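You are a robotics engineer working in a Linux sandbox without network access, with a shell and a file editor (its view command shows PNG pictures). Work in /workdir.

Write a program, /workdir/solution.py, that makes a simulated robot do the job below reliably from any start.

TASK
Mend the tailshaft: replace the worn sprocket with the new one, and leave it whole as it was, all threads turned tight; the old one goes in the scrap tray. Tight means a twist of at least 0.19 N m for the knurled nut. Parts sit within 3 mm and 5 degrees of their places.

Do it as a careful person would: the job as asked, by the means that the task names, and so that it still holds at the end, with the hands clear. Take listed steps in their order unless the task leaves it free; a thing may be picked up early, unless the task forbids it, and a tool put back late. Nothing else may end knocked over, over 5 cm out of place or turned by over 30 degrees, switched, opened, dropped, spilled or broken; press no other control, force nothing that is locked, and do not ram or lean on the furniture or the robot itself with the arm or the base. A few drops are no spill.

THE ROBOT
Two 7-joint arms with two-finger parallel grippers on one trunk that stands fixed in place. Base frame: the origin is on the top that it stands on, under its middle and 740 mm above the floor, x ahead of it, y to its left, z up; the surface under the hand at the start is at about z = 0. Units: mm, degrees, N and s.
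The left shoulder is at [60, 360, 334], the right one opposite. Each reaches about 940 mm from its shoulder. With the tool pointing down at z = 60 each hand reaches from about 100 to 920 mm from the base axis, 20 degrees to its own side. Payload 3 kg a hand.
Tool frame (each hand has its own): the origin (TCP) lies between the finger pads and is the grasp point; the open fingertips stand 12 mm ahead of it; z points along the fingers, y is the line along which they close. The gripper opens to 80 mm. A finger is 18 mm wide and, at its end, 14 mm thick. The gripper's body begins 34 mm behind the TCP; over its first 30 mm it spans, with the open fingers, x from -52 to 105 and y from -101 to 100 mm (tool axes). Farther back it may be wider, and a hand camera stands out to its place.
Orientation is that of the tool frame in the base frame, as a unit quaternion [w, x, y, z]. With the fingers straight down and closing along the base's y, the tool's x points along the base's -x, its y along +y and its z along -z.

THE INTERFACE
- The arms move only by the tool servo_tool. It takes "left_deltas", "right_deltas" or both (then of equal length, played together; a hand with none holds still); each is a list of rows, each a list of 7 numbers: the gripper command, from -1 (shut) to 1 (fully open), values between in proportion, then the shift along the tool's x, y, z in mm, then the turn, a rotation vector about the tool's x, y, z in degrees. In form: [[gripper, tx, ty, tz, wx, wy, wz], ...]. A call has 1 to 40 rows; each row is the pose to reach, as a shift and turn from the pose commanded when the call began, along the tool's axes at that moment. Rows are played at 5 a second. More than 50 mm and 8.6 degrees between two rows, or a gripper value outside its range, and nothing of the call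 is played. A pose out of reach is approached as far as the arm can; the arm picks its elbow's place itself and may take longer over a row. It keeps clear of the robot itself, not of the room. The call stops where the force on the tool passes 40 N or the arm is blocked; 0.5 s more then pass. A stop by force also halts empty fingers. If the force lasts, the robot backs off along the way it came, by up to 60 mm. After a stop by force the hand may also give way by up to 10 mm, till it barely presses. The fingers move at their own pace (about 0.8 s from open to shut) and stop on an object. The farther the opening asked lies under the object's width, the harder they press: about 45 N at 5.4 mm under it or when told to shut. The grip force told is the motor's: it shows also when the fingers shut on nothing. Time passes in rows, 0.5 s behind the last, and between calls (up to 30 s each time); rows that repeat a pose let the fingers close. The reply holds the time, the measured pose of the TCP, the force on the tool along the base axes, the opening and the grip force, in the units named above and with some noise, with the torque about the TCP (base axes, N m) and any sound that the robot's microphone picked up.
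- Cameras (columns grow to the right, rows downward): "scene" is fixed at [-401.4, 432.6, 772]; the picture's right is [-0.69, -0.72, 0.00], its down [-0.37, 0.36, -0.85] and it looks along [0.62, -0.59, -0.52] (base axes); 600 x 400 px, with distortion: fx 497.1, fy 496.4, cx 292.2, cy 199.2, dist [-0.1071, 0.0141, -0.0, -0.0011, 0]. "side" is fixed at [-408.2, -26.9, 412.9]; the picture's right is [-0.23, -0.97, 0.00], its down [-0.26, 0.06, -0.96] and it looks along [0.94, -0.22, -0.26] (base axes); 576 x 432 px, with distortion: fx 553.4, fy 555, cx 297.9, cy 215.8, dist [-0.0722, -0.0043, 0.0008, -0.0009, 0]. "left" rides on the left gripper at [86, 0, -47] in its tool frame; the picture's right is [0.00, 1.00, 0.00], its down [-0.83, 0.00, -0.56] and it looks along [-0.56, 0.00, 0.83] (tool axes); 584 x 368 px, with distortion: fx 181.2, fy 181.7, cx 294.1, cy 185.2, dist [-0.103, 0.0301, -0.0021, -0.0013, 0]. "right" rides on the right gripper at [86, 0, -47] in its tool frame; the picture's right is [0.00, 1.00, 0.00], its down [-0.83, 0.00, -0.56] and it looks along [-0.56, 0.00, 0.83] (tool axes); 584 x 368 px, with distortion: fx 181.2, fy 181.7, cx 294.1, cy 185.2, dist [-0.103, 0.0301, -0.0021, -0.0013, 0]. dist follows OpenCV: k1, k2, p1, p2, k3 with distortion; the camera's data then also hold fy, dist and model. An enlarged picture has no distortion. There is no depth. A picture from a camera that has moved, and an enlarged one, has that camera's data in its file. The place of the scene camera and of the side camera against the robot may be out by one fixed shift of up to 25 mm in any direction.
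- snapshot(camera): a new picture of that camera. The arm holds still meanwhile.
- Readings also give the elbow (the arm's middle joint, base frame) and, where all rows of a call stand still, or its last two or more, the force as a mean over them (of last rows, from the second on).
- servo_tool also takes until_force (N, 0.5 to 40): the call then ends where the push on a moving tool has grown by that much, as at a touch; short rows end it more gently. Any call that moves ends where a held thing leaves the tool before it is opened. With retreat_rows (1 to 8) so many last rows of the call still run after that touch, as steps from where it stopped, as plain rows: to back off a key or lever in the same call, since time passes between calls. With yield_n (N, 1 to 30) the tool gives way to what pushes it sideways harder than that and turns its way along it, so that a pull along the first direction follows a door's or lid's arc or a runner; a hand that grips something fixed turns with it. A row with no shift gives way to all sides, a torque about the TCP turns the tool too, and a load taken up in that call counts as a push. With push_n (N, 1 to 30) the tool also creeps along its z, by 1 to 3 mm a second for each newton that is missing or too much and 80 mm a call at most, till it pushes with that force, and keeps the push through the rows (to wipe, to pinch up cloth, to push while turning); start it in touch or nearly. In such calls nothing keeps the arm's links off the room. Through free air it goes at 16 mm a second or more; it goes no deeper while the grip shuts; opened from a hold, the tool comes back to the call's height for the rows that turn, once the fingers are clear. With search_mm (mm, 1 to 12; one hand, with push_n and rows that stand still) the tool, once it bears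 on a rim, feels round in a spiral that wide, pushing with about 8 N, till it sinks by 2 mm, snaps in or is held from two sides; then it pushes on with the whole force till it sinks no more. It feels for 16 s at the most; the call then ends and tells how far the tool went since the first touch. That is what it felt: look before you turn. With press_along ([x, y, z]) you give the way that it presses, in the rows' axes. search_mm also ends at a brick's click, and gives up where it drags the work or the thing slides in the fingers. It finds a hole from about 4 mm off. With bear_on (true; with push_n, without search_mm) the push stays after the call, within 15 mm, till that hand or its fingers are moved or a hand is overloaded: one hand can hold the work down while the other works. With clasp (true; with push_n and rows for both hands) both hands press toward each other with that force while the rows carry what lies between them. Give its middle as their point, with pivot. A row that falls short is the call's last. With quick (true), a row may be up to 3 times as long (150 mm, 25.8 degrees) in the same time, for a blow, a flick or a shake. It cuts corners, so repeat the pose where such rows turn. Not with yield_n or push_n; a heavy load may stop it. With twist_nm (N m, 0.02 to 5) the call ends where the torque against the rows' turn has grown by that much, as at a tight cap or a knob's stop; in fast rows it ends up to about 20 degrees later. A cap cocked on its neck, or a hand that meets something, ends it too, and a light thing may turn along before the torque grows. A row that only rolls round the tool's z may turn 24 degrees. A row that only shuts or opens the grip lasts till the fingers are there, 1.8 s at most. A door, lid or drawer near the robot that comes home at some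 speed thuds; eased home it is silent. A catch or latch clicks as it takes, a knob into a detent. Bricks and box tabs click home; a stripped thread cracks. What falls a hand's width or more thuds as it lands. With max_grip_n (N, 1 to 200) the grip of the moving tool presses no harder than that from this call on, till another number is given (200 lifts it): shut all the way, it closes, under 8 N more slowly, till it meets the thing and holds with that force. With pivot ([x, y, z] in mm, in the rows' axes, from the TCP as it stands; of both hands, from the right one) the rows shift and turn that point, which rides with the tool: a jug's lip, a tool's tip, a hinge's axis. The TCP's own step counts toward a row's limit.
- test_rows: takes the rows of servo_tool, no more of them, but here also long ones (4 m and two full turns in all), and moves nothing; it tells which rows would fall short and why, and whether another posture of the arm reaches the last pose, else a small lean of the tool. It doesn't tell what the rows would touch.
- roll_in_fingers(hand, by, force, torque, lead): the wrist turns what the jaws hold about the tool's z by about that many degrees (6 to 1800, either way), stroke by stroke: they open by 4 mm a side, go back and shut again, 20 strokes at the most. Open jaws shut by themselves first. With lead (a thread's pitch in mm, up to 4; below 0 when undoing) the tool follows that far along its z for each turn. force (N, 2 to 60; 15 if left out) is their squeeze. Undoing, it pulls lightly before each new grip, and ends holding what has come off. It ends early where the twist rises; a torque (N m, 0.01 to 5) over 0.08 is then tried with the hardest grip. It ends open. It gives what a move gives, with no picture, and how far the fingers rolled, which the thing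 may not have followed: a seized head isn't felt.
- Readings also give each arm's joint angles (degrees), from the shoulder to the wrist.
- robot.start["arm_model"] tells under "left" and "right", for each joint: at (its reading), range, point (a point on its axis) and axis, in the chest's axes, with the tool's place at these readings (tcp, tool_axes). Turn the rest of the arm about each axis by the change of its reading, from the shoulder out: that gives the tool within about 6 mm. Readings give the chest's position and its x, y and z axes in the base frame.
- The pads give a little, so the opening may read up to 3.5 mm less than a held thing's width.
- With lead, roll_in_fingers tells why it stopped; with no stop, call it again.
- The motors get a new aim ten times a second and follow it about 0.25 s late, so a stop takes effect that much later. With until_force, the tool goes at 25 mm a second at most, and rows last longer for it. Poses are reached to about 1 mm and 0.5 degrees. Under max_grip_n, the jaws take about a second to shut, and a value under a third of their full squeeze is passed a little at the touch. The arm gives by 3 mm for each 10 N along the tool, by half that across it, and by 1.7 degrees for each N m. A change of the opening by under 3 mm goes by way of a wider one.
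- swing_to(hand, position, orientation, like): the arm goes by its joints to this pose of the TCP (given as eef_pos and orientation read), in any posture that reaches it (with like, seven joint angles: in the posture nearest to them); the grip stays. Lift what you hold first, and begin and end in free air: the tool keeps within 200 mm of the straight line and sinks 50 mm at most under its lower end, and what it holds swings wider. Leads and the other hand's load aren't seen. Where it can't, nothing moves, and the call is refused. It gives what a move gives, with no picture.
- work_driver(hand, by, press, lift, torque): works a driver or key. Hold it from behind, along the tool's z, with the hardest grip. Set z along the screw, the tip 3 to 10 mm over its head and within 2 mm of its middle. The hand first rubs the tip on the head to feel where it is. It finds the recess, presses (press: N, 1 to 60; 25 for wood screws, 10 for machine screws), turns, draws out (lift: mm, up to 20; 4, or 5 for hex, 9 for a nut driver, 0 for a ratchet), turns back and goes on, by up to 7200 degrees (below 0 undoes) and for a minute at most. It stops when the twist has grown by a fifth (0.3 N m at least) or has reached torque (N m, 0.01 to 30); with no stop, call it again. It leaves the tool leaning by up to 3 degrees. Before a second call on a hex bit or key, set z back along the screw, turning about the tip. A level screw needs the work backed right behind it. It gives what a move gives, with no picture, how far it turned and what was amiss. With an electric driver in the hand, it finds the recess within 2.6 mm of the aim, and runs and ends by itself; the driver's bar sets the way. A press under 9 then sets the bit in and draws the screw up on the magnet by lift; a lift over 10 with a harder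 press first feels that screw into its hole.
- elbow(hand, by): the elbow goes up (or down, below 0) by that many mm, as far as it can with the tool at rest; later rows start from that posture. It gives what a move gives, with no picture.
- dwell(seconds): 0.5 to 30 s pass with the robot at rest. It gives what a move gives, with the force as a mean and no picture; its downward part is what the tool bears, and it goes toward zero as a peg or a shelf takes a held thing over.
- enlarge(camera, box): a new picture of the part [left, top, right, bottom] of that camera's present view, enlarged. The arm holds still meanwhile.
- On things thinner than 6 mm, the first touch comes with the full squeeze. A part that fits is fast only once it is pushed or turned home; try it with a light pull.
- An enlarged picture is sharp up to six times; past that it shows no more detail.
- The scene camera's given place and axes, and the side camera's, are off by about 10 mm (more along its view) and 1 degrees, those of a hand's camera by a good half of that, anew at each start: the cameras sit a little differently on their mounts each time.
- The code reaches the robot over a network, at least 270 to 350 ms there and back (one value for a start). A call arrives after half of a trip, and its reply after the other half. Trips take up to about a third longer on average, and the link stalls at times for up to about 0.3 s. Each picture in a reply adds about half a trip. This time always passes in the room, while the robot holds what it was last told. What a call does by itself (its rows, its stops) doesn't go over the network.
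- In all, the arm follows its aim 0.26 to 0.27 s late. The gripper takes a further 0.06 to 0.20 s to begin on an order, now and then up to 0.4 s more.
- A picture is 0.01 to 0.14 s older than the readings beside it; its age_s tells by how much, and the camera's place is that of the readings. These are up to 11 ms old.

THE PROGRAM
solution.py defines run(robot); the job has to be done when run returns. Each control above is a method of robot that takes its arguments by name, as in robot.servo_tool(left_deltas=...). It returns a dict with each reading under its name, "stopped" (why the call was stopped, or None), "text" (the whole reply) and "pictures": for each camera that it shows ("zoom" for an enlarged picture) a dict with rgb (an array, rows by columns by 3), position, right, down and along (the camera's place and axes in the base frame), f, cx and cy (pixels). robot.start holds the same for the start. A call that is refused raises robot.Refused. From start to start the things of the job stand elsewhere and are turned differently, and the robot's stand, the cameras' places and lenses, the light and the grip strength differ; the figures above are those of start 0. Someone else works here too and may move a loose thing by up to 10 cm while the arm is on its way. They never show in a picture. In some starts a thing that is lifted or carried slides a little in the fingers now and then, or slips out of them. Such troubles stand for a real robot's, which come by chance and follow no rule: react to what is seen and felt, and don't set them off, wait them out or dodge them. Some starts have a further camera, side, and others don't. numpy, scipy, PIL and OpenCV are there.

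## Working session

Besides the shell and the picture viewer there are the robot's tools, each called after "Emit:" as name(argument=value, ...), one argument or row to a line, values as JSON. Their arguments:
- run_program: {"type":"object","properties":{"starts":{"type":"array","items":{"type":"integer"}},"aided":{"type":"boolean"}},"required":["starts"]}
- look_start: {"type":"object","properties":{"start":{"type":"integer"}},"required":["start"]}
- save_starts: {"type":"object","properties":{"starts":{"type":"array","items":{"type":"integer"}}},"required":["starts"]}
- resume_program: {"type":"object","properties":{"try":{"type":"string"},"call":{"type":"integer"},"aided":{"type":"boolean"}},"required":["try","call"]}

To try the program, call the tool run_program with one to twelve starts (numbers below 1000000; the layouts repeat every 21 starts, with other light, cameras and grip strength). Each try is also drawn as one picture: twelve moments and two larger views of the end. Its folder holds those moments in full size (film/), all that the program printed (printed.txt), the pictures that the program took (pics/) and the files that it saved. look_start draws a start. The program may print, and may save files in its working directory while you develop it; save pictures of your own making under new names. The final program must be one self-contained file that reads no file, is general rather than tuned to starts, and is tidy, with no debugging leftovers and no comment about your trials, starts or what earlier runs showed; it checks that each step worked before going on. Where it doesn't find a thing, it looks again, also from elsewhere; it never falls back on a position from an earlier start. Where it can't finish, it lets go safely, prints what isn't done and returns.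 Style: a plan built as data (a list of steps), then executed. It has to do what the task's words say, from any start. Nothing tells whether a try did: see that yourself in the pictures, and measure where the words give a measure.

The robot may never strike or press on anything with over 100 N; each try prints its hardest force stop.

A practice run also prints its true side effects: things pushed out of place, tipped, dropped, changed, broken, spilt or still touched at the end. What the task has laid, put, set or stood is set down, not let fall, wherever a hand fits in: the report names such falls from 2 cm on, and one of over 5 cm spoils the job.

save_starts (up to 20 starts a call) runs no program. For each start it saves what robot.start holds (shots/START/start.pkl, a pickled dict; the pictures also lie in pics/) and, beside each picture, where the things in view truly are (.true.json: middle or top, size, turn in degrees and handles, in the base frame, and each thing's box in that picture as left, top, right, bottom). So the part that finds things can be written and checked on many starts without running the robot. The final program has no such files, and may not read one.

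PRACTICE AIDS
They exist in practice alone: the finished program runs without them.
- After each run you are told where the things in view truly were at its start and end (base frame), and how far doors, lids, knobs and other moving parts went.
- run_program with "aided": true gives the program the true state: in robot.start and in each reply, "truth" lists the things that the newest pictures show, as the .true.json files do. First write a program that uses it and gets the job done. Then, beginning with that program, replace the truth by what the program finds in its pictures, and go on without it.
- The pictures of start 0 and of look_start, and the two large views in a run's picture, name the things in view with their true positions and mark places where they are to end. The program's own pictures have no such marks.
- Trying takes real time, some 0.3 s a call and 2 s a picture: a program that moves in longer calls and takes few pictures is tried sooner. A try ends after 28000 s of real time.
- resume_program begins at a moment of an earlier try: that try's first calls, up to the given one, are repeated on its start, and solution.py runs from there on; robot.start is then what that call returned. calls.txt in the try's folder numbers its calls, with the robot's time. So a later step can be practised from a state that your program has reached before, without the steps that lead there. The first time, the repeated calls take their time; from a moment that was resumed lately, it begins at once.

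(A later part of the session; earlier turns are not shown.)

```bash
cd /workdir; cat src/10_head.py src/15_parts.py src/20_arm.py src/30_room.py
```

```text
"""Mend the tailshaft: strip the shaft, scrap the worn sprocket, fit the new one, rebuild and tighten.

Units are mm, degrees, N and s. A tool pose is (x, y, z, azimuth, tilt): the hand's camera lies
toward the azimuth, and the fingers lean that way by the tilt. Leaning by 45 degrees lets the
tall shaft pass between the gripper's body and its camera.
"""
from collections import namedtuple
from contextlib import suppress
from functools import cached_property
from itertools import islice

import cv2
import numpy as np
from scipy import ndimage, optimize
from scipy.spatial.transform import Rotation

UP = np.array([0.0, 0.0, 1.0])
HANDS = ("left", "right")


class Trouble(Exception):
    """A step did not work; the message says what was seen or felt."""


class Lost(Trouble):
    """A thing is nowhere to be seen."""


def wrap(angle, period=360.0):
    return (np.asarray(angle) + period / 2) % period - period / 2


def heading(angle):
    a = np.radians(angle)
    return np.stack([np.cos(a), np.sin(a)], -1)


def bearing_of(vector):
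    vector = np.asarray(vector)
    return np.degrees(np.arctan2(vector[..., 1], vector[..., 0]))


def to_local(xy, place):
    """Plane points in the frame of place = (x, y, yaw)."""
    c, s = heading(place[2])
    dx, dy = xy[..., 0] - place[0], xy[..., 1] - place[1]
    return c * dx + s * dy, c * dy - s * dx


def from_local(points, place):
    """Points (..., 3) of a thing that stands at place = (x, y, yaw), in the base frame."""
    place = np.asarray(place, float)
    a = np.radians(place[..., 2:3])
    x, y, z = np.moveaxis(np.asarray(points, float), -1, 0)
    px = place[..., 0:1] + np.cos(a) * x - np.sin(a) * y
    py = place[..., 1:2] + np.sin(a) * x + np.cos(a) * y
    return np.stack([px, py, z + 0 * px], -1)


def placed(points, place):
    """The same for place = (x, y, z, yaw)."""
    return from_local(points, place[..., [0, 1, 3]]) + place[..., None, 2:3] * UP


def other(hand):
    return "left" if hand == "right" else "right"


# ---------------------------------------------------------------- the parts

# bore: its radius, or half its side where it is square. seat: height of the part's underside on the shaft.
Part = namedtuple("Part", "radius height bore square seat")
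NUT, COLLAR, BEARING, SLEEVE = "knurled nut", "thrust collar", "shaft bearing", "spacer sleeve"
DISC, WORN, NEW = "guide disc", "worn sprocket", "new sprocket"
TRAY, SHAFT, BENCH, LEAFLET = "scrap tray", "tailshaft", "bench", "leaflet"
PARTS = {
    NUT: Part(18.0, 15.5, 6.8, False, 114.5),
    COLLAR: Part(13.0, 8.0, 8.5, False, 106.0),
    BEARING: Part(17.5, 12.0, 8.5, False, 94.0),
    SLEEVE: Part(14.0, 16.0, 8.5, False, 78.0),
    DISC: Part(28.0, 12.0, 9.2, True, 66.0),
    WORN: Part(35.0, 28.0, 9.2, True, 38.0),
    NEW: Part(35.0, 28.0, 9.2, True, 38.0),
}
PLATE_TOP, SHOULDER, SHAFT_TOP, THREAD_START, PITCH = 10.0, 75.5, 130.0, 124.7, 1.75
HUB_RADIUS, TEETH_TOP, TOOTH_ANGLE = 20.7, 20.0, 30.0
TRAY_HALF, TRAY_RIM, TRAY_FLOOR = (75.0, 60.0), 30.0, 4.0
LEAFLET_HALF, LEAFLET_SECTION = 210.0, np.array([[-96.5, 0], [38, 265], [96.5, 0]])  # a tent of card

# tips: how far the fingers' lowest corner stays over the part's underside.
# period: the jaws meet the part alike after a turn of so many degrees.
Grasp = namedtuple("Grasp", "tilt tips width period fits_shaft")


def grasps_of(name):
    """The ways to hold a part, the best first."""
    part = PARTS[name]
    width = 2 * part.radius
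    if name in (WORN, NEW):
        return ([Grasp(45, 6.5, width, TOOTH_ANGLE, True)]
                + [Grasp(tilt, TEETH_TOP + 1.2, 2 * HUB_RADIUS, 5, False) for tilt in (0, 20, 35, 45, 55)])
    if part.square:
        return [Grasp(tilt, 1.6, width, 5, tilt == 45) for tilt in (45, 0, 20)]
    tips = max(1.5, SHAFT_TOP - 43.5 - part.seat)
    return [Grasp(0, tips, width, 5, True)] + [Grasp(tilt, 1.5, width, 5, False) for tilt in (20, 40)]


def opening_for(grasp):
    return min(80.0, grasp.width + 16)


def grip_offset(grasp):
    """The middle of the part's underside from the TCP: toward the azimuth, to its left, up."""
    c, s = heading(grasp.tilt)
    return np.array([max(0.0, 12.5 * s - 9 * c), 0.0, -(grasp.tips + 12 * c + 9 * s)])


def holding_poses(place, azimuths, tilt, offset):
    """The tool poses (n, 5) that have a part so held at place = (x, y, z, yaw)."""
    azimuths = np.atleast_1d(azimuths).astype(float)
    turns = np.stack([0 * azimuths, 0 * azimuths, azimuths], -1)
    position = place[:3] - from_local(offset[None], turns)[:, 0]
    return np.column_stack([position, azimuths, np.full_like(azimuths, tilt)])


def part_balls(name, tilt, offset):
    """Balls over a held part, in the tool frame."""
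    part = PARTS[name]
    size = min(part.height / 2 + 2, part.radius)
    ring = (part.radius - size + 2) * heading(np.arange(0, 360, 45))
    centres = np.column_stack([ring, np.full(8, part.height / 2)]) + offset
    return np.column_stack([centres @ tool_axes([0, 0, 0, 0, tilt]), np.full(8, size)])


# ---------------------------------------------------------------- the arms

BASE = {"left": np.array([60.0, 360.0, 1.0]), "right": np.array([60.0, -360.0, 1.0])}
SIGN = {"left": np.array([-1.0, 1, -1, 1, -1, 1, -1]), "right": np.ones(7)}
Q_MIN = np.array([-164.0, -99, -164, 6, -164, -33, -209])
Q_MAX = np.array([164.0, 99, 164, 174, 164, 179, 119])
# With all joints at zero an arm stands straight up; its joints turn about z and y in turn.
JOINT_POINT = np.array([[0, 0, 333], [0, 0, 333], [0, 0, 333], [82.5, 0, 649],
                        [0, 0, 1033], [0, 0, 1033], [-88, 0, 1033]])
JOINT_AXIS = np.array([[0.0, j % 2, 1 - j % 2] for j in range(7)])
TCP_AT_ZERO = np.array([-88.0, 0.0, 1240.0])
# Balls that cover an arm in that posture: link, x, y, z, radius. The last five are the hand, roughly.
ARM_BALLS = np.array([
    [0, 0, 0, 170, 62], [0, 0, -20, 245, 60], [0, 0, -72, 333, 58], [0, 0, -25, 333, 58],
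    [1, 0, 72, 333, 58], [1, 0, 25, 333, 58], [1, 0, 20, 425, 60], [1, 0, 0, 500, 58],
    [2, 10, 0, 565, 58], [2, 82, 58, 649, 55], [2, 55, 30, 620, 55],
    [3, 82, -58, 649, 55], [3, 40, -25, 690, 55], [3, 0, 0, 745, 56],
    [4, 0, 0, 805, 56], [4, 0, 45, 855, 45], [4, 0, 78, 905, 33], [4, 0, 90, 960, 33],
    [4, 0, 82, 1033, 49], [4, 0, 35, 1033, 49],
    [5, 0, 0, 1033, 50], [5, -45, 0, 1025, 48], [5, -88, 0, 995, 48], [5, -88, 0, 1045, 48],
    [6, -88, 0, 1100, 46], [6, -88, 65, 1118, 26], [6, -88, -65, 1118, 26],
    [6, -88, 0, 1180, 42], [6, -88, 66, 1180, 40], [6, -88, -66, 1180, 40], [6, -88, 0, 1230, 35],
    [6, 4, 0, 1185, 22]], float)
BALL_LINK = ARM_BALLS[:, 0].astype(int)
ARM_RADII = ARM_BALLS[:, 4]
INNER, OUTER, FREE_LINKS = slice(0, 9), slice(18, None), slice(8, -5)
# Balls over the gripper's body, its block and its camera, in the tool frame: x, y, z, radius.
HAND_BALLS = np.array(
    [[x, y, -42, 9] for x in (-12, 12) for y in np.linspace(-93, 93, 9)]
    + [[0, y, -75, 25] for y in np.linspace(-78, 78, 5)]
    + [[-46, y, z, 9] for y in (-10, 10) for z in (-40, -66)]
    + [[92, 0, -55, 21], [65, 0, -76, 9], [42, 0, -88, 9]], float)
CAMERA_AT = np.array([86.0, 0, -47])


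def finger_balls(width):
    return np.array([[0, s * (width / 2 + y), z, r] for s in (-1, 1)
                     for y, z, r in ((6, 3, 9), (10, -12, 9), (18, -27, 10))], float)


def tool_axes(pose):
    """Rotation matrices (..., 3, 3) of poses (..., 5)."""
    pose = np.asarray(pose, float)
    a, t = np.radians(pose[..., 3]), np.radians(pose[..., 4])
    ca, sa, ct, st = np.cos(a), np.sin(a), np.cos(t), np.sin(t)
    rows = [[ct * ca, sa, st * ca], [ct * sa, -ca, st * sa], [st, 0 * st, -ct]]
    return np.stack([np.stack(r, -1) for r in rows], -2)


def pose_from(position, axes):
    azimuth = np.degrees(np.arctan2(axes[0, 1], -axes[1, 1]))
    return np.array([*position, azimuth, np.degrees(np.arctan2(axes[2, 0], -axes[2, 2]))])


def turned(frame, joint, angle):
    """frame (..., 3, 3) turned by angle (radians) about that joint's own axis."""
    i, j = (2, 0) if joint % 2 else (0, 1)
    c, s = np.cos(angle)[..., None], np.sin(angle)[..., None]
    out = frame.copy()
    out[..., i] = c * frame[..., i] + s * frame[..., j]
    out[..., j] = c * frame[..., j] - s * frame[..., i]
    return out


def link_frames(hand, q):
    """Axes (..., 7, 3, 3) and joint points (..., 7, 3) of the links for joint angles (..., 7)."""
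    q = np.radians(np.asarray(q) * SIGN[hand])
    frame = np.broadcast_to(np.eye(3), q.shape[:-1] + (3, 3))
    point, last, frames, points = BASE[hand], np.zeros(3), [], []
    for j in range(7):
        point = point + frame @ (JOINT_POINT[j] - last)
        frame, last = turned(frame, j, q[..., j]), JOINT_POINT[j]
        frames.append(frame)
        points.append(point)
    return np.stack(frames, -3), np.stack(points, -2)


def tool_place(frames, points):
    axes = frames[..., 6, :, :]
    return points[..., 6, :] + axes @ (TCP_AT_ZERO - JOINT_POINT[6]), axes


def arm_centres(frames, points):
    offsets = ARM_BALLS[:, 1:4] - JOINT_POINT[BALL_LINK]
    return points[..., BALL_LINK, :] + np.einsum("...kab,kb->...ka", frames[..., BALL_LINK, :, :], offsets)


def tool_centres(position, axes, balls):
    return position[..., None, :] + balls[:, :3] @ np.swapaxes(axes, -1, -2)


def follow(hand, q, positions, goals):
    """Joint angles (n, m, 7) along tool places (n, m), by least joint motion as the robot does it.

    NaN from where a path cannot be followed.
    """
    path, lost = [], np.zeros(len(q), bool)
    for k in range(positions.shape[1]):
        for _ in range(3):
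            frames, points = link_frames(hand, q)
            position, axes = tool_place(frames, points)
            twist = 0.5 * np.cross(axes, goals[:, k], axis=1).sum(2)
            error = np.concatenate([(positions[:, k] - position) / 1000, twist], 1)
            spin = np.einsum("njab,jb->nja", frames, JOINT_AXIS) * SIGN[hand][:, None]
            columns = np.concatenate([np.cross(spin, position[:, None] - points) / 1000, spin], 2)
            gram = np.swapaxes(columns, 1, 2) @ columns + 2e-5 * np.eye(6)
            step = np.degrees(columns @ np.linalg.solve(gram, error[..., None]))[..., 0]
            q = q + step * np.minimum(1, 15 / (np.abs(step).max(1, keepdims=True) + 1e-9))
        lost |= np.abs(step).max(1) > 1
        path.append(np.where(lost[:, None], np.nan, q))
    return np.stack(path, 1)


def joint_room(q):
    """Degrees left to the nearest joint limit; NaN counts as none."""
    return np.nan_to_num(np.minimum(q - Q_MIN, Q_MAX - q).min(-1), nan=-99.0)


def postures(hand, poses):
    """All postures (n, m, 7) that reach poses (n, 5), over the last joint's range; NaN where none."""
    upper, fore = np.hypot(82.5, 316), np.hypot(82.5, 384)
    q7 = np.radians(np.arange(Q_MIN[6] + 6, Q_MAX[6] - 5, 3.0)) * SIGN[hand][6] + np.zeros((len(poses), 1))
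    frame6 = turned(np.broadcast_to(tool_axes(poses)[:, None], q7.shape + (3, 3)), 6, -q7)
    reach = poses[:, None, :3] - frame6 @ (TCP_AT_ZERO - JOINT_POINT[5]) - BASE[hand] - JOINT_POINT[0]
    span = np.linalg.norm(reach, axis=-1)
    u, found = reach / span[..., None], []
    with np.errstate(invalid="ignore", divide="ignore"):
        q4 = (np.arctan2(82.5, 316) + np.arctan2(82.5, 384)
              + np.arccos((span ** 2 - upper ** 2 - fore ** 2) / (2 * upper * fore)))
        lean = q4 - np.arctan2(82.5 - 82.5 * np.cos(q4) + 384 * np.sin(q4),
                               316 + 82.5 * np.sin(q4) + 384 * np.cos(q4))
        along = (u * frame6[..., 1]).sum(-1)
        across = frame6[..., 1] - along[..., None] * u
        size = np.linalg.norm(across, axis=-1)
        across, c = across / size[..., None], -along / (np.tan(lean) * size)
        for swivel in (1, -1):
            e = c[..., None] * across + swivel * np.sqrt(1 - c * c)[..., None] * np.cross(u, across)
            forearm, hinge = np.cos(lean)[..., None] * u + np.sin(lean)[..., None] * e, np.cross(u, e)
            frame4 = np.stack([np.cross(hinge, forearm), hinge, forearm], -1)
            frame3, m = turned(frame4, 3, -q4), np.swapaxes(frame4, -1, -2) @ frame6
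            q5, q6 = np.arctan2(-m[..., 0, 1], m[..., 1, 1]), np.arctan2(-m[..., 2, 0], m[..., 2, 2])
            for s in (1, -1):
                found.append(np.stack([np.arctan2(s * frame3[..., 1, 2], s * frame3[..., 0, 2]),
                                       s * np.arccos(np.clip(frame3[..., 2, 2], -1, 1)),
                                       np.arctan2(s * frame3[..., 2, 1], -s * frame3[..., 2, 0]),
                                       q4, q5, q6, q7], -1))
    return np.degrees(np.concatenate(found, 1)) * SIGN[hand]


# ---------------------------------------------------------------- the room

CELL = 5.0
GRID = np.stack(np.meshgrid(np.arange(-700, 1100, CELL), np.arange(-1100, 1100, CELL), indexing="ij"), -1)
TALL = 280.0  # taken as the height of whatever hides a large piece of the bench
# Upright solids: x, y, yaw, half length, half width, rounding, top.
TRUNK = np.array([[0, 0, 0, 0, 0, 51, 44], [0, 0, 0, 27, 27, 8, 58], [-19, 0, 0, 90, 21, 5, 110],
                  [18, 360, 0, 64, 45, 50, 40], [18, -360, 0, 64, 45, 50, 40],
                  [22, 360, 0, 38, 14, 68, 145], [22, -360, 0, 38, 14, 68, 145]], float)
POLE_FOOT, POLE_AXIS, POLE_RADIUS = np.array([27.0, 0, 0]), np.array([-0.196, 0, 0.9806]), 24.0
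MAST_BALLS = np.array([[*(POLE_FOOT + POLE_AXIS * s), 32] for s in range(110, 900, 25)] + [[0, 0, 25, 58]]
                      + [[x, 0, 100, 35] for x in range(-110, 61, 28)])


def on_grid(field, points):
    cells = (points[..., :2] - GRID[0, 0]) / CELL
    flat = ndimage.map_coordinates(field, cells.reshape(-1, 2).T, order=1, mode="nearest")
    return flat.reshape(points.shape[:-1])


def distance_from(mask):
    """Signed distance (mm) of each cell from the cells of a mask."""
    outer, inner = (cv2.distanceTransform(m.astype(np.uint8), cv2.DIST_L2, 5) for m in (~mask, mask))
    return CELL * np.clip(np.where(mask, 0.5 - inner, outer - 0.5), -400, 400)


def hull_of(points):
    """The mask of the cells within the convex hull of the points."""
    mask = np.zeros(GRID.shape[:2], np.uint8)
    if len(points):
        cells = np.round((points - GRID[0, 0]) / CELL).astype(np.int32)[:, ::-1]
        cv2.fillConvexPoly(mask, cv2.convexHull(cells), 1)
    return mask > 0


def beyond(first, second):
    """Signed distance from a corner, given the signed distances from its two sides."""
    return np.hypot(np.maximum(first, 0), np.maximum(second, 0)) + np.minimum(np.maximum(first, second), 0)


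def beside_solids(points, solids):
    """Level distances (..., m) of points from upright solids."""
    c, s = heading(solids[:, 2]).T
    dx, dy = points[..., 0:1] - solids[:, 0], points[..., 1:2] - solids[:, 1]
    along, across = np.abs(c * dx + s * dy) - solids[:, 3], np.abs(c * dy - s * dx) - solids[:, 4]
    return beyond(along, across) - solids[:, 5]


def from_solids(points, solids):
    return beyond(beside_solids(points, solids), points[..., 2:3] - solids[:, 6]).min(-1)


def from_pole(points):
    offset = points - POLE_FOOT
    return np.linalg.norm(offset - (offset @ POLE_AXIS)[..., None] * POLE_AXIS, axis=-1) - POLE_RADIUS


def from_leaflet(points, place):
    """Distance from the leaflet, a tent of card that stands at place = (x, y, yaw)."""
    x, y = to_local(points, place)
    slopes = []
    for foot, ridge in zip(LEAFLET_SECTION, LEAFLET_SECTION[1:]):
        dy, dz = (ridge - foot) / np.linalg.norm(ridge - foot)
        slopes.append(dy * (points[..., 2] - foot[1]) - dz * (y - foot[0]))
    return beyond(np.abs(x) - LEAFLET_HALF, np.maximum.reduce(slopes + [points[..., 2] - LEAFLET_SECTION[1, 1]]))


def between_balls(centres, radii, others, other_radii):
    """The least gap (...) between two sets of balls."""
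    square = ((centres ** 2).sum(-1)[..., None] + (others ** 2).sum(-1)[..., None, :]
              - 2 * centres @ np.swapaxes(others, -1, -2))
    return (np.sqrt(np.maximum(square, 0)) - radii[:, None] - other_radii).min((-1, -2))


class Room:
    """What is known of the surroundings. Gaps are in mm beyond the margins that must be kept."""

    def __init__(self, joints):
        self.places = {}  # name -> (x, y, z of the underside, yaw)
        self.lost = set()  # things that may not be at those places
        self.taken = []  # spots on the bench where something was felt
        self.leaflet = None
        self.seen_low = np.zeros(GRID.shape[:2], bool)
        ring = heading(np.arange(0, 360, 30))
        self.indoors = [BASE[hand][:2] + 250 * ring for hand in HANDS]
        for hand in HANDS:
            centres = arm_centres(*link_frames(hand, joints[hand]))
            self.indoors.append((centres[:, None, :2] + ARM_RADII[:, None, None] * ring).reshape(-1, 2))
        self.under_robot = beside_solids(GRID, TRUNK).min(-1)
        self.add_view(self.seen_low)

    def add_view(self, low):
        """Take in the cells that a picture shows to hold nothing tall."""
        self.seen_low = self.seen_low | low
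        hidden = ~self.seen_low & (self.under_robot > 30)
        if self.leaflet is not None:
            x, y = to_local(GRID, self.leaflet)
            hidden &= (np.abs(x) > LEAFLET_HALF + 30) | (y < LEAFLET_SECTION[0, 0] - 30) | (y > LEAFLET_SECTION[1, 0])
        core = distance_from(hidden) < -55
        self.from_tall = distance_from(hidden & (distance_from(core) < 85))
        inside = hull_of(np.vstack(self.indoors + [GRID[distance_from(self.seen_low) < -10]]))
        self.from_walls = distance_from(~inside)

    def on_bench(self, margin):
        """The cells within a margin of the bench as far as it was seen."""
        return distance_from(hull_of(GRID[distance_from(self.seen_low) < -10])) <= margin

    def vacant(self, name):
        """The cells of the bench that no other known thing takes up."""
        free = beside_solids(GRID, self.solids([name])).min(-1) > 5
        if self.leaflet is not None:
            free &= from_leaflet(np.dstack([GRID, 0 * GRID[..., 0]]), self.leaflet) > 0
        return free & self.on_bench(0)

    def set_shaft(self, middle, yaw):
        """Note where the shaft stands, whole and with the worn sprocket on it."""
        self.places[SHAFT] = np.array([*middle, 0, yaw])
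        self.places.update({name: np.array([*middle, PARTS[name].seat, yaw]) for name in PARTS if name != NEW})

    def solids_of(self, name):
        x, y, z, yaw = self.places[name]
        if name == SHAFT:
            return [[x, y, 0, 0, 0, 9, SHAFT_TOP], [x, y, 0, 0, 0, 30, 38],
                    [x, y, yaw, 50, 38, 0, 12], [x, y, yaw, 76, 14, 0, 14]]
        if name == TRAY:
            a, b = TRAY_HALF
            sides = from_local([[a - 4, 0, 0], [4 - a, 0, 0], [0, b - 4, 0], [0, 4 - b, 0]], (x, y, yaw))
            return [[*side[:2], yaw, *half, 4, TRAY_RIM]
                    for side, half in zip(sides, [(0, b - 4)] * 2 + [(a - 4, 0)] * 2)]
        return [[x, y, 0, 0, 0, PARTS[name].radius, z + PARTS[name].height]]

    def solids(self, skip=()):
        return np.vstack([TRUNK] + [self.solids_of(name) for name in self.places if name not in skip])

    def at_shaft(self, place):
        return SHAFT in self.places and bool(np.hypot(*(place - self.places[SHAFT])[:2]) < 8)

    def on_shaft(self, name):
        return name in self.places and self.at_shaft(self.places[name])

    def in_tray(self, place):
        return bool((np.abs(to_local(place, self.places[TRAY][[0, 1, 3]])) < TRAY_HALF).all())

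    def stack(self):
        """The shaft and the parts on it."""
        return [name for name in self.places if self.on_shaft(name)]

    def ball_gap(self, centres, radii, solids):
        tall = beyond(on_grid(self.from_tall, centres), centres[..., 2] - TALL) - 8
        nearest = np.minimum.reduce([tall, on_grid(self.from_walls, centres), from_pole(centres) - 4,
                                     from_solids(centres, solids) - 3])
        if self.leaflet is not None:
            nearest = np.minimum(nearest, from_leaflet(centres, self.leaflet) - 9)
        return (nearest - radii).min(-1)

    def tool_gap(self, position, axes, balls, skip=()):
        return self.ball_gap(tool_centres(position, axes, balls), balls[:, 3], self.solids(skip))

    def arm_gap(self, hand, frames, points, other_joints):
        """The gap round an arm's links: to the room, to the other arm and to itself."""
        centres = arm_centres(frames, points)
        links, radii = centres[..., FREE_LINKS, :], ARM_RADII[FREE_LINKS] + 12
        solids = self.solids()
        others = arm_centres(*link_frames(other(hand), other_joints))
        return np.minimum.reduce([
            self.ball_gap(links, radii, solids[solids[:, 6] > 45]),
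            (links[..., 2] - radii).min(-1) - 35,
            (from_pole(centres) - ARM_RADII).min(-1) - 25,
            between_balls(centres, ARM_RADII, others, ARM_RADII) - 30,
            between_balls(centres[..., OUTER, :], ARM_RADII[OUTER],
                          centres[..., INNER, :], ARM_RADII[INNER]) - 25])

    def whole_gap(self, hand, q, balls, other_joints):
        frames, points = link_frames(hand, q)
        position, axes = tool_place(frames, points)
        over_bench = (tool_centres(position, axes, balls)[..., 2] - balls[:, 3]).min(-1) - 12
        return np.minimum.reduce([self.arm_gap(hand, frames, points, other_joints), over_bench,
                                  self.tool_gap(position, axes, balls)])

    def free_spots(self, name):
        """Places on the bare bench for a part, the handiest first."""
        radius, spots = PARTS[name].radius, GRID[::4, ::4].reshape(-1, 2)
        from_shaft = np.hypot(*(spots - self.places[SHAFT][:2]).T)
        spots, from_shaft = spots[from_shaft < 600], from_shaft[from_shaft < 600]
        solids = self.solids([name])
        if TRAY in self.places:
            solids = np.vstack([solids, [*self.places[TRAY][[0, 1, 3]], *TRAY_HALF, 0, TRAY_RIM]])
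        solids = np.vstack([solids] + [[*spot, 0, 0, 0, 50, TRAY_RIM] for spot in self.taken])
        beside = beside_solids(spots, solids) - radius
        high = np.minimum(beside[:, solids[:, 6] > 45].min(1), on_grid(self.from_tall, spots) - radius)
        bare = np.minimum(beside.min(1), on_grid(distance_from(~self.seen_low), spots) - radius + 15)
        cost = from_shaft + 2 * np.maximum(0, 130 - high) + 3 * np.maximum(0, 50 - bare)
        if name != NEW and NEW in self.places and not self.on_shaft(NEW):
            cost += np.maximum(0, 150 - np.hypot(*(spots - self.places[NEW][:2]).T))
        chosen = []
        for spot in spots[np.argsort(cost)][(bare > 25)[np.argsort(cost)]]:
            if all(np.hypot(*(spot - earlier)) > 45 for earlier in chosen):
                chosen.append(spot)
                yield np.array([*spot, 0.0, 0.0])
```

```bash
cd /workdir; cat src/40_plan.py src/50_motion.py
```

```text
# ---------------------------------------------------------------- choosing postures and ways

# A working pose, and the posture from which the hand comes straight down to it by rise.
Stance = namedtuple("Stance", "cost hand pose rise joints")


def raised(pose, by):
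    return np.asarray(pose, float) + np.multiply.outer(by, [0, 0, 1, 0, 0])


def tool_balls(width):
    return np.vstack([HAND_BALLS, finger_balls(width)])


def awkwardness(q, gap):
    """A cost for postures that are near a limit or near an obstacle; infinite where they won't do."""
    room = joint_room(q)
    cost = np.maximum(0, 22 - room) + 0.8 * np.maximum(0, 30 - gap)
    return np.where((room > 3) & (gap > 0), cost, np.inf)


class Planner:
    def __init__(self, room, arms):
        self.room, self.arms = room, arms
        self.rest = {}  # the posture in which each arm is out of the other's way
        self.refused = []  # stances that the robot could not take
        self.random = np.random.default_rng(0)

    def other_joints(self, hand):
        return self.rest.get(other(hand), self.arms.joints(other(hand)))

    def posture_cost(self, hand, q):
        cost, sound = np.full(q.shape[:-1], np.inf), joint_room(q) > 3
        if sound.any():
            gap = self.room.arm_gap(hand, *link_frames(hand, q[sound]), self.other_joints(hand))
            cost[sound] = awkwardness(q[sound], gap)
        return cost

    def refusal_cost(self, hand, poses):
        cost = np.zeros(len(poses))
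        for stance in self.refused:
            here = np.linalg.norm(poses[:, :3] - stance.pose[:3], axis=1) < 30
            turn = np.abs(wrap(poses[:, 3] - stance.pose[3])) + np.abs(poses[:, 4] - stance.pose[4])
            cost += here * (stance.hand == hand) * np.where(turn < 8, 1e6, np.maximum(0, 45 - turn))
        return np.where(cost < 1e6, cost, np.inf)

    def stances(self, hand, poses, rise, balls, skip=()):
        """A stance for each of the poses that has one, the best first."""
        line = raised(poses[:, None], np.linspace(0, rise, 2 + int(rise // 30)))
        gap = self.room.tool_gap(line[..., :3], tool_axes(line), balls, skip).min(1)
        crowding = np.where(gap > 0, 0.8 * np.maximum(0, 20 - gap), np.inf) + self.refusal_cost(hand, poses)
        open_ways = np.nonzero(np.isfinite(crowding))[0]
        if not len(open_ways):
            return []
        open_ways = open_ways[::-(-len(open_ways) // 24)]
        line, crowding = line[open_ways], crowding[open_ways]
        q = postures(hand, line[:, 0])
        effort = (0.06 * np.abs(q - self.arms.joints(hand)).max(-1)
                  + 0.05 * np.abs(q[..., 2]) + 0.03 * np.abs(q[..., 4]))
        first = np.nan_to_num(self.posture_cost(hand, q) + effort, nan=np.inf, posinf=np.inf)
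        order = np.argsort(first, axis=1)[:, [0, 4, 12]]
        i, k = np.nonzero(np.isfinite(np.take_along_axis(first, order, 1)))
        if not len(i):
            return []
        j = order[i, k]
        path = follow(hand, q[i, j], line[i, :, :3], tool_axes(line[i]))
        cost = self.posture_cost(hand, path).max(1) + effort[i, j] + crowding[i]
        best = {}
        for n in np.argsort(cost)[:np.isfinite(cost).sum()]:
            best.setdefault(i[n], Stance(cost[n], hand, line[i[n], 0], rise, path[n, -1]))
        return list(best.values())

    def roll(self, hand, position, rise):
        """The widest sweep of the upright hand about a point: a stance at its middle, and half its angle."""
        poses = np.array([[*position, azimuth, 0] for azimuth in range(0, 360, 15)], float)
        balls, stack, turns = tool_balls(50), self.room.stack(), np.arange(0, 85, 6.0)
        found = self.stances(hand, poses, rise, balls, stack)
        if not found:
            return None, 0
        poses, q = np.array([s.pose for s in found]), np.array([s.joints for s in found])
        line = raised(poses[:, None], np.linspace(rise, 0, 3))
        q, worst = follow(hand, q, line[..., :3], tool_axes(line))[:, -1], 0
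        for way in (1, -1):
            arc = poses[:, None] + np.multiply.outer(way * turns, [0, 0, 0, 1, 0])
            path = follow(hand, np.nan_to_num(q), arc[..., :3], tool_axes(arc))
            gap = self.room.tool_gap(arc[..., :3], tool_axes(arc), balls, stack)
            cost = np.where(gap > 2, self.posture_cost(hand, path), np.inf)
            worst = np.maximum(worst, np.maximum.accumulate(cost, 1))
        total = worst + 2500 / (turns + 0.1) + 0.3 * np.array([s.cost for s in found])[:, None]
        i, k = np.unravel_index(np.argmin(total), total.shape)
        return (found[i]._replace(cost=total[i, k]), turns[k]) if np.isfinite(total[i, k]) else (None, 0)

    def choose_rest(self, hand, work):
        """A posture that keeps this arm far from the work points."""
        low, high = [-160, -25, -20, 25, -20, 20, -120], [160, 25, 20, 150, 20, 120, 60]
        q = self.random.uniform(low, high, (1500, 7))
        gap = self.room.whole_gap(hand, q, tool_balls(80), self.arms.joints(other(hand)))
        centres = arm_centres(*link_frames(hand, q))[:, 7:]
        apart = between_balls(centres, ARM_RADII[7:], work, np.zeros(len(work)))
        effort = 0.25 * np.abs(q - self.arms.joints(hand)).max(-1)
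        self.rest[hand] = q[np.argmax(np.minimum(apart, 330) + 4 * np.minimum(gap, 30) - effort)]

    def swings_clear(self, hand, starts, ends, balls, count):
        """Which straight joint paths (n, 7) keep their distance, and the robot's rules for a swing."""
        share = np.linspace(0, 1, count)
        q = starts[:, None] + share[:, None] * (ends - starts)[:, None]
        gap = self.room.whole_gap(hand, q, balls, self.arms.joints(other(hand)))
        growth = 0.15 * np.abs(ends - starts).max(1, keepdims=True)
        needed = np.minimum(12, np.minimum(gap[:, :1] + growth * share, gap[:, -1:] + growth * (1 - share)))
        tool = tool_place(*link_frames(hand, q))[0]
        chord = tool[:, :1] + share[:, None] * (tool[:, -1:] - tool[:, :1])
        return ((gap >= needed - 3).all(1) & (np.linalg.norm(tool - chord, axis=-1).max(1) < 170)
                & (tool[..., 2].min(1) > tool[:, [0, -1], 2].min(1) - 35))

    def routes(self, hand, goal, balls):
        """Lists of postures that lead to the goal by straight joint paths, the quickest first."""
        start = self.arms.joints(hand)

        def sound(route):
            legs = zip([start] + route, route)
            return all(self.swings_clear(hand, a[None], b[None], balls, 4 + int(np.abs(a - b).max() / 1.5))[0]
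                       for a, b in legs)

        if sound([goal]):
            yield [goal]
        ends = np.array([start, goal])
        position, axes = tool_place(*link_frames(hand, ends))
        heights = np.multiply.outer(np.arange(40, 401, 40), UP)
        lifted = follow(hand, ends, position[:, None] + heights, np.repeat(axes[:, None], len(heights), 1))
        anchors = np.vstack([ends, lifted.reshape(-1, 7)])
        anchors = anchors[joint_room(anchors) > 0]
        for spread, count in ((12, 120), (35, 400)):
            pairs = anchors[self.random.integers(len(anchors), size=(2, count))]
            share = self.random.uniform(size=(count, 1))
            mixed = share * pairs[0] + (1 - share) * pairs[1] + self.random.normal(0, spread, (count, 7))
            vias = np.vstack([anchors[2:], np.clip(mixed, Q_MIN + 8, Q_MAX - 8)])
            vias = vias[self.room.whole_gap(hand, vias, balls, self.arms.joints(other(hand))) > 8]
            if not len(vias):
                continue
            out, home = (vias[self.swings_clear(hand, 0 * vias + end, vias, balls, 8)] for end in ends)
            length = (np.linalg.norm(out - start, axis=1)[:, None] + np.linalg.norm(home - goal, axis=1))
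            between = np.linalg.norm(out[:, None] - home, axis=2)
            order = np.argsort(length + between + 60 * (between > 0), axis=None)
            for some in np.split(order[:640], [40, 240]):
                i, j = np.unravel_index(some, length.shape) if len(some) else ([], [])
                if not len(i):
                    break
                clear = self.swings_clear(hand, out[i], home[j], balls, 8)
                for a, b in list(zip(i[clear], j[clear]))[:12]:
                    route = [out[a], home[b], goal] if between[a, b] > 0 else [out[a], goal]
                    if sound(route):
                        yield route


# ---------------------------------------------------------------- talking to the robot

class Arms:
    """Sends moves, and keeps the newest readings and the pose that each hand was last told."""

    def __init__(self, robot):
        self.robot, self.reply = robot, robot.start
        self.aim = {hand: self.place(hand) for hand in HANDS}
        self.opening = {hand: 80.0 for hand in HANDS}

    def call(self, method, **arguments):
        reply = getattr(self.robot, method)(**arguments)
        if "left_eef_pos" in reply:
            self.reply = reply
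        return reply

    def joints(self, hand):
        return np.array(self.reply[f"{hand}_joint angles"], float)

    def width(self, hand):
        return self.reply[f"{hand}_gripper_width"]

    def place(self, hand):
        w, x, y, z = self.reply[f"{hand}_orientation"]
        return np.array(self.reply[f"{hand}_eef_pos"], float), Rotation.from_quat([x, y, z, w]).as_matrix()

    def pose(self, hand):
        return pose_from(*self.place(hand))

    def aimed(self, hand):
        return pose_from(*self.aim[hand])

    def rows(self, hand, poses, openings=None):
        position, axes = self.aim[hand]
        grips = np.clip(np.full(len(poses), self.opening[hand] if openings is None else openings) / 40 - 1, -1, 1)
        turns = Rotation.from_matrix(axes.T @ tool_axes(poses)).as_rotvec(degrees=True)
        return np.column_stack([grips, (poses[:, :3] - position) @ axes, turns]).round(4).tolist()

    def line_to(self, hand, pose, step):
        start = self.aimed(hand)
        change = pose - start
        change[3] = wrap(change[3])
        count = int(np.ceil(max(np.linalg.norm(change[:3]) / step, np.abs(change[3:]).sum() / 8, 1)))
        return start + np.multiply.outer(np.linspace(0, 1, min(count, 38) + 1)[1:], change)

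    def play(self, hand, poses, openings=None, **options):
        """Go through the poses; gives the reason if the hand did not get to the last one."""
        reply = self.call("servo_tool", **{f"{hand}_deltas": self.rows(hand, poses, openings)}, **options)
        stop = reply["stopped"] or ("out of reach" if "out of reach" in reply["text"] else None)
        self.aim[hand] = poses[-1, :3], tool_axes(poses[-1])
        if stop and "on the row's line" in stop and np.ptp(poses[:, [0, 1, 3]], axis=0).max() < 0.5:
            self.aim[hand] = np.append(poses[-1, :2], self.pose(hand)[2]), self.aim[hand][1]
        elif stop or "push_n" in options or "yield_n" in options:
            self.aim[hand] = self.place(hand)
        return stop

    def glide(self, hand, pose, step=25.0, settle=0, **options):
        poses = self.line_to(hand, pose, step)
        return self.play(hand, np.vstack([poses] + [poses[-1]] * settle), **options)

    def can_glide(self, hand, pose):
        rows = self.rows(hand, self.line_to(hand, pose, 40.0))
        return "fall short" not in self.call("test_rows", **{f"{hand}_deltas": rows})["text"]

    def set_jaws(self, hand, opening, **options):
        self.opening[hand] = float(min(opening, 80.0))
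        self.play(hand, self.aimed(hand)[None], **options)

    def twist(self, hand, angle, torque):
        """Turn the nut on by an angle, or till it is tight; gives the reason for a stop."""
        reply = self.call("roll_in_fingers", hand=hand, by=float(angle), force=25, lead=PITCH, torque=torque)
        self.aim[hand], self.opening[hand] = self.place(hand), self.width(hand)
        return reply["stopped"]

    def swing(self, hand, joints, pose=None):
        """Go by the joints to a posture; pose is where exactly its tool is meant to be."""
        position, axes = tool_place(*link_frames(hand, joints)) if pose is None else (pose[:3], tool_axes(pose))
        x, y, z, w = Rotation.from_matrix(axes).as_quat().tolist()
        try:
            self.call("swing_to", hand=hand, position=position.tolist(), orientation=[w, x, y, z],
                      like=joints.tolist())
        except self.robot.Refused:
            return False
        arrived = not self.reply["stopped"] and np.linalg.norm(self.place(hand)[0] - position) < 5
        self.aim[hand] = (position, axes) if arrived else self.place(hand)
        return arrived and np.abs(self.joints(hand) - joints).max() < 15
```

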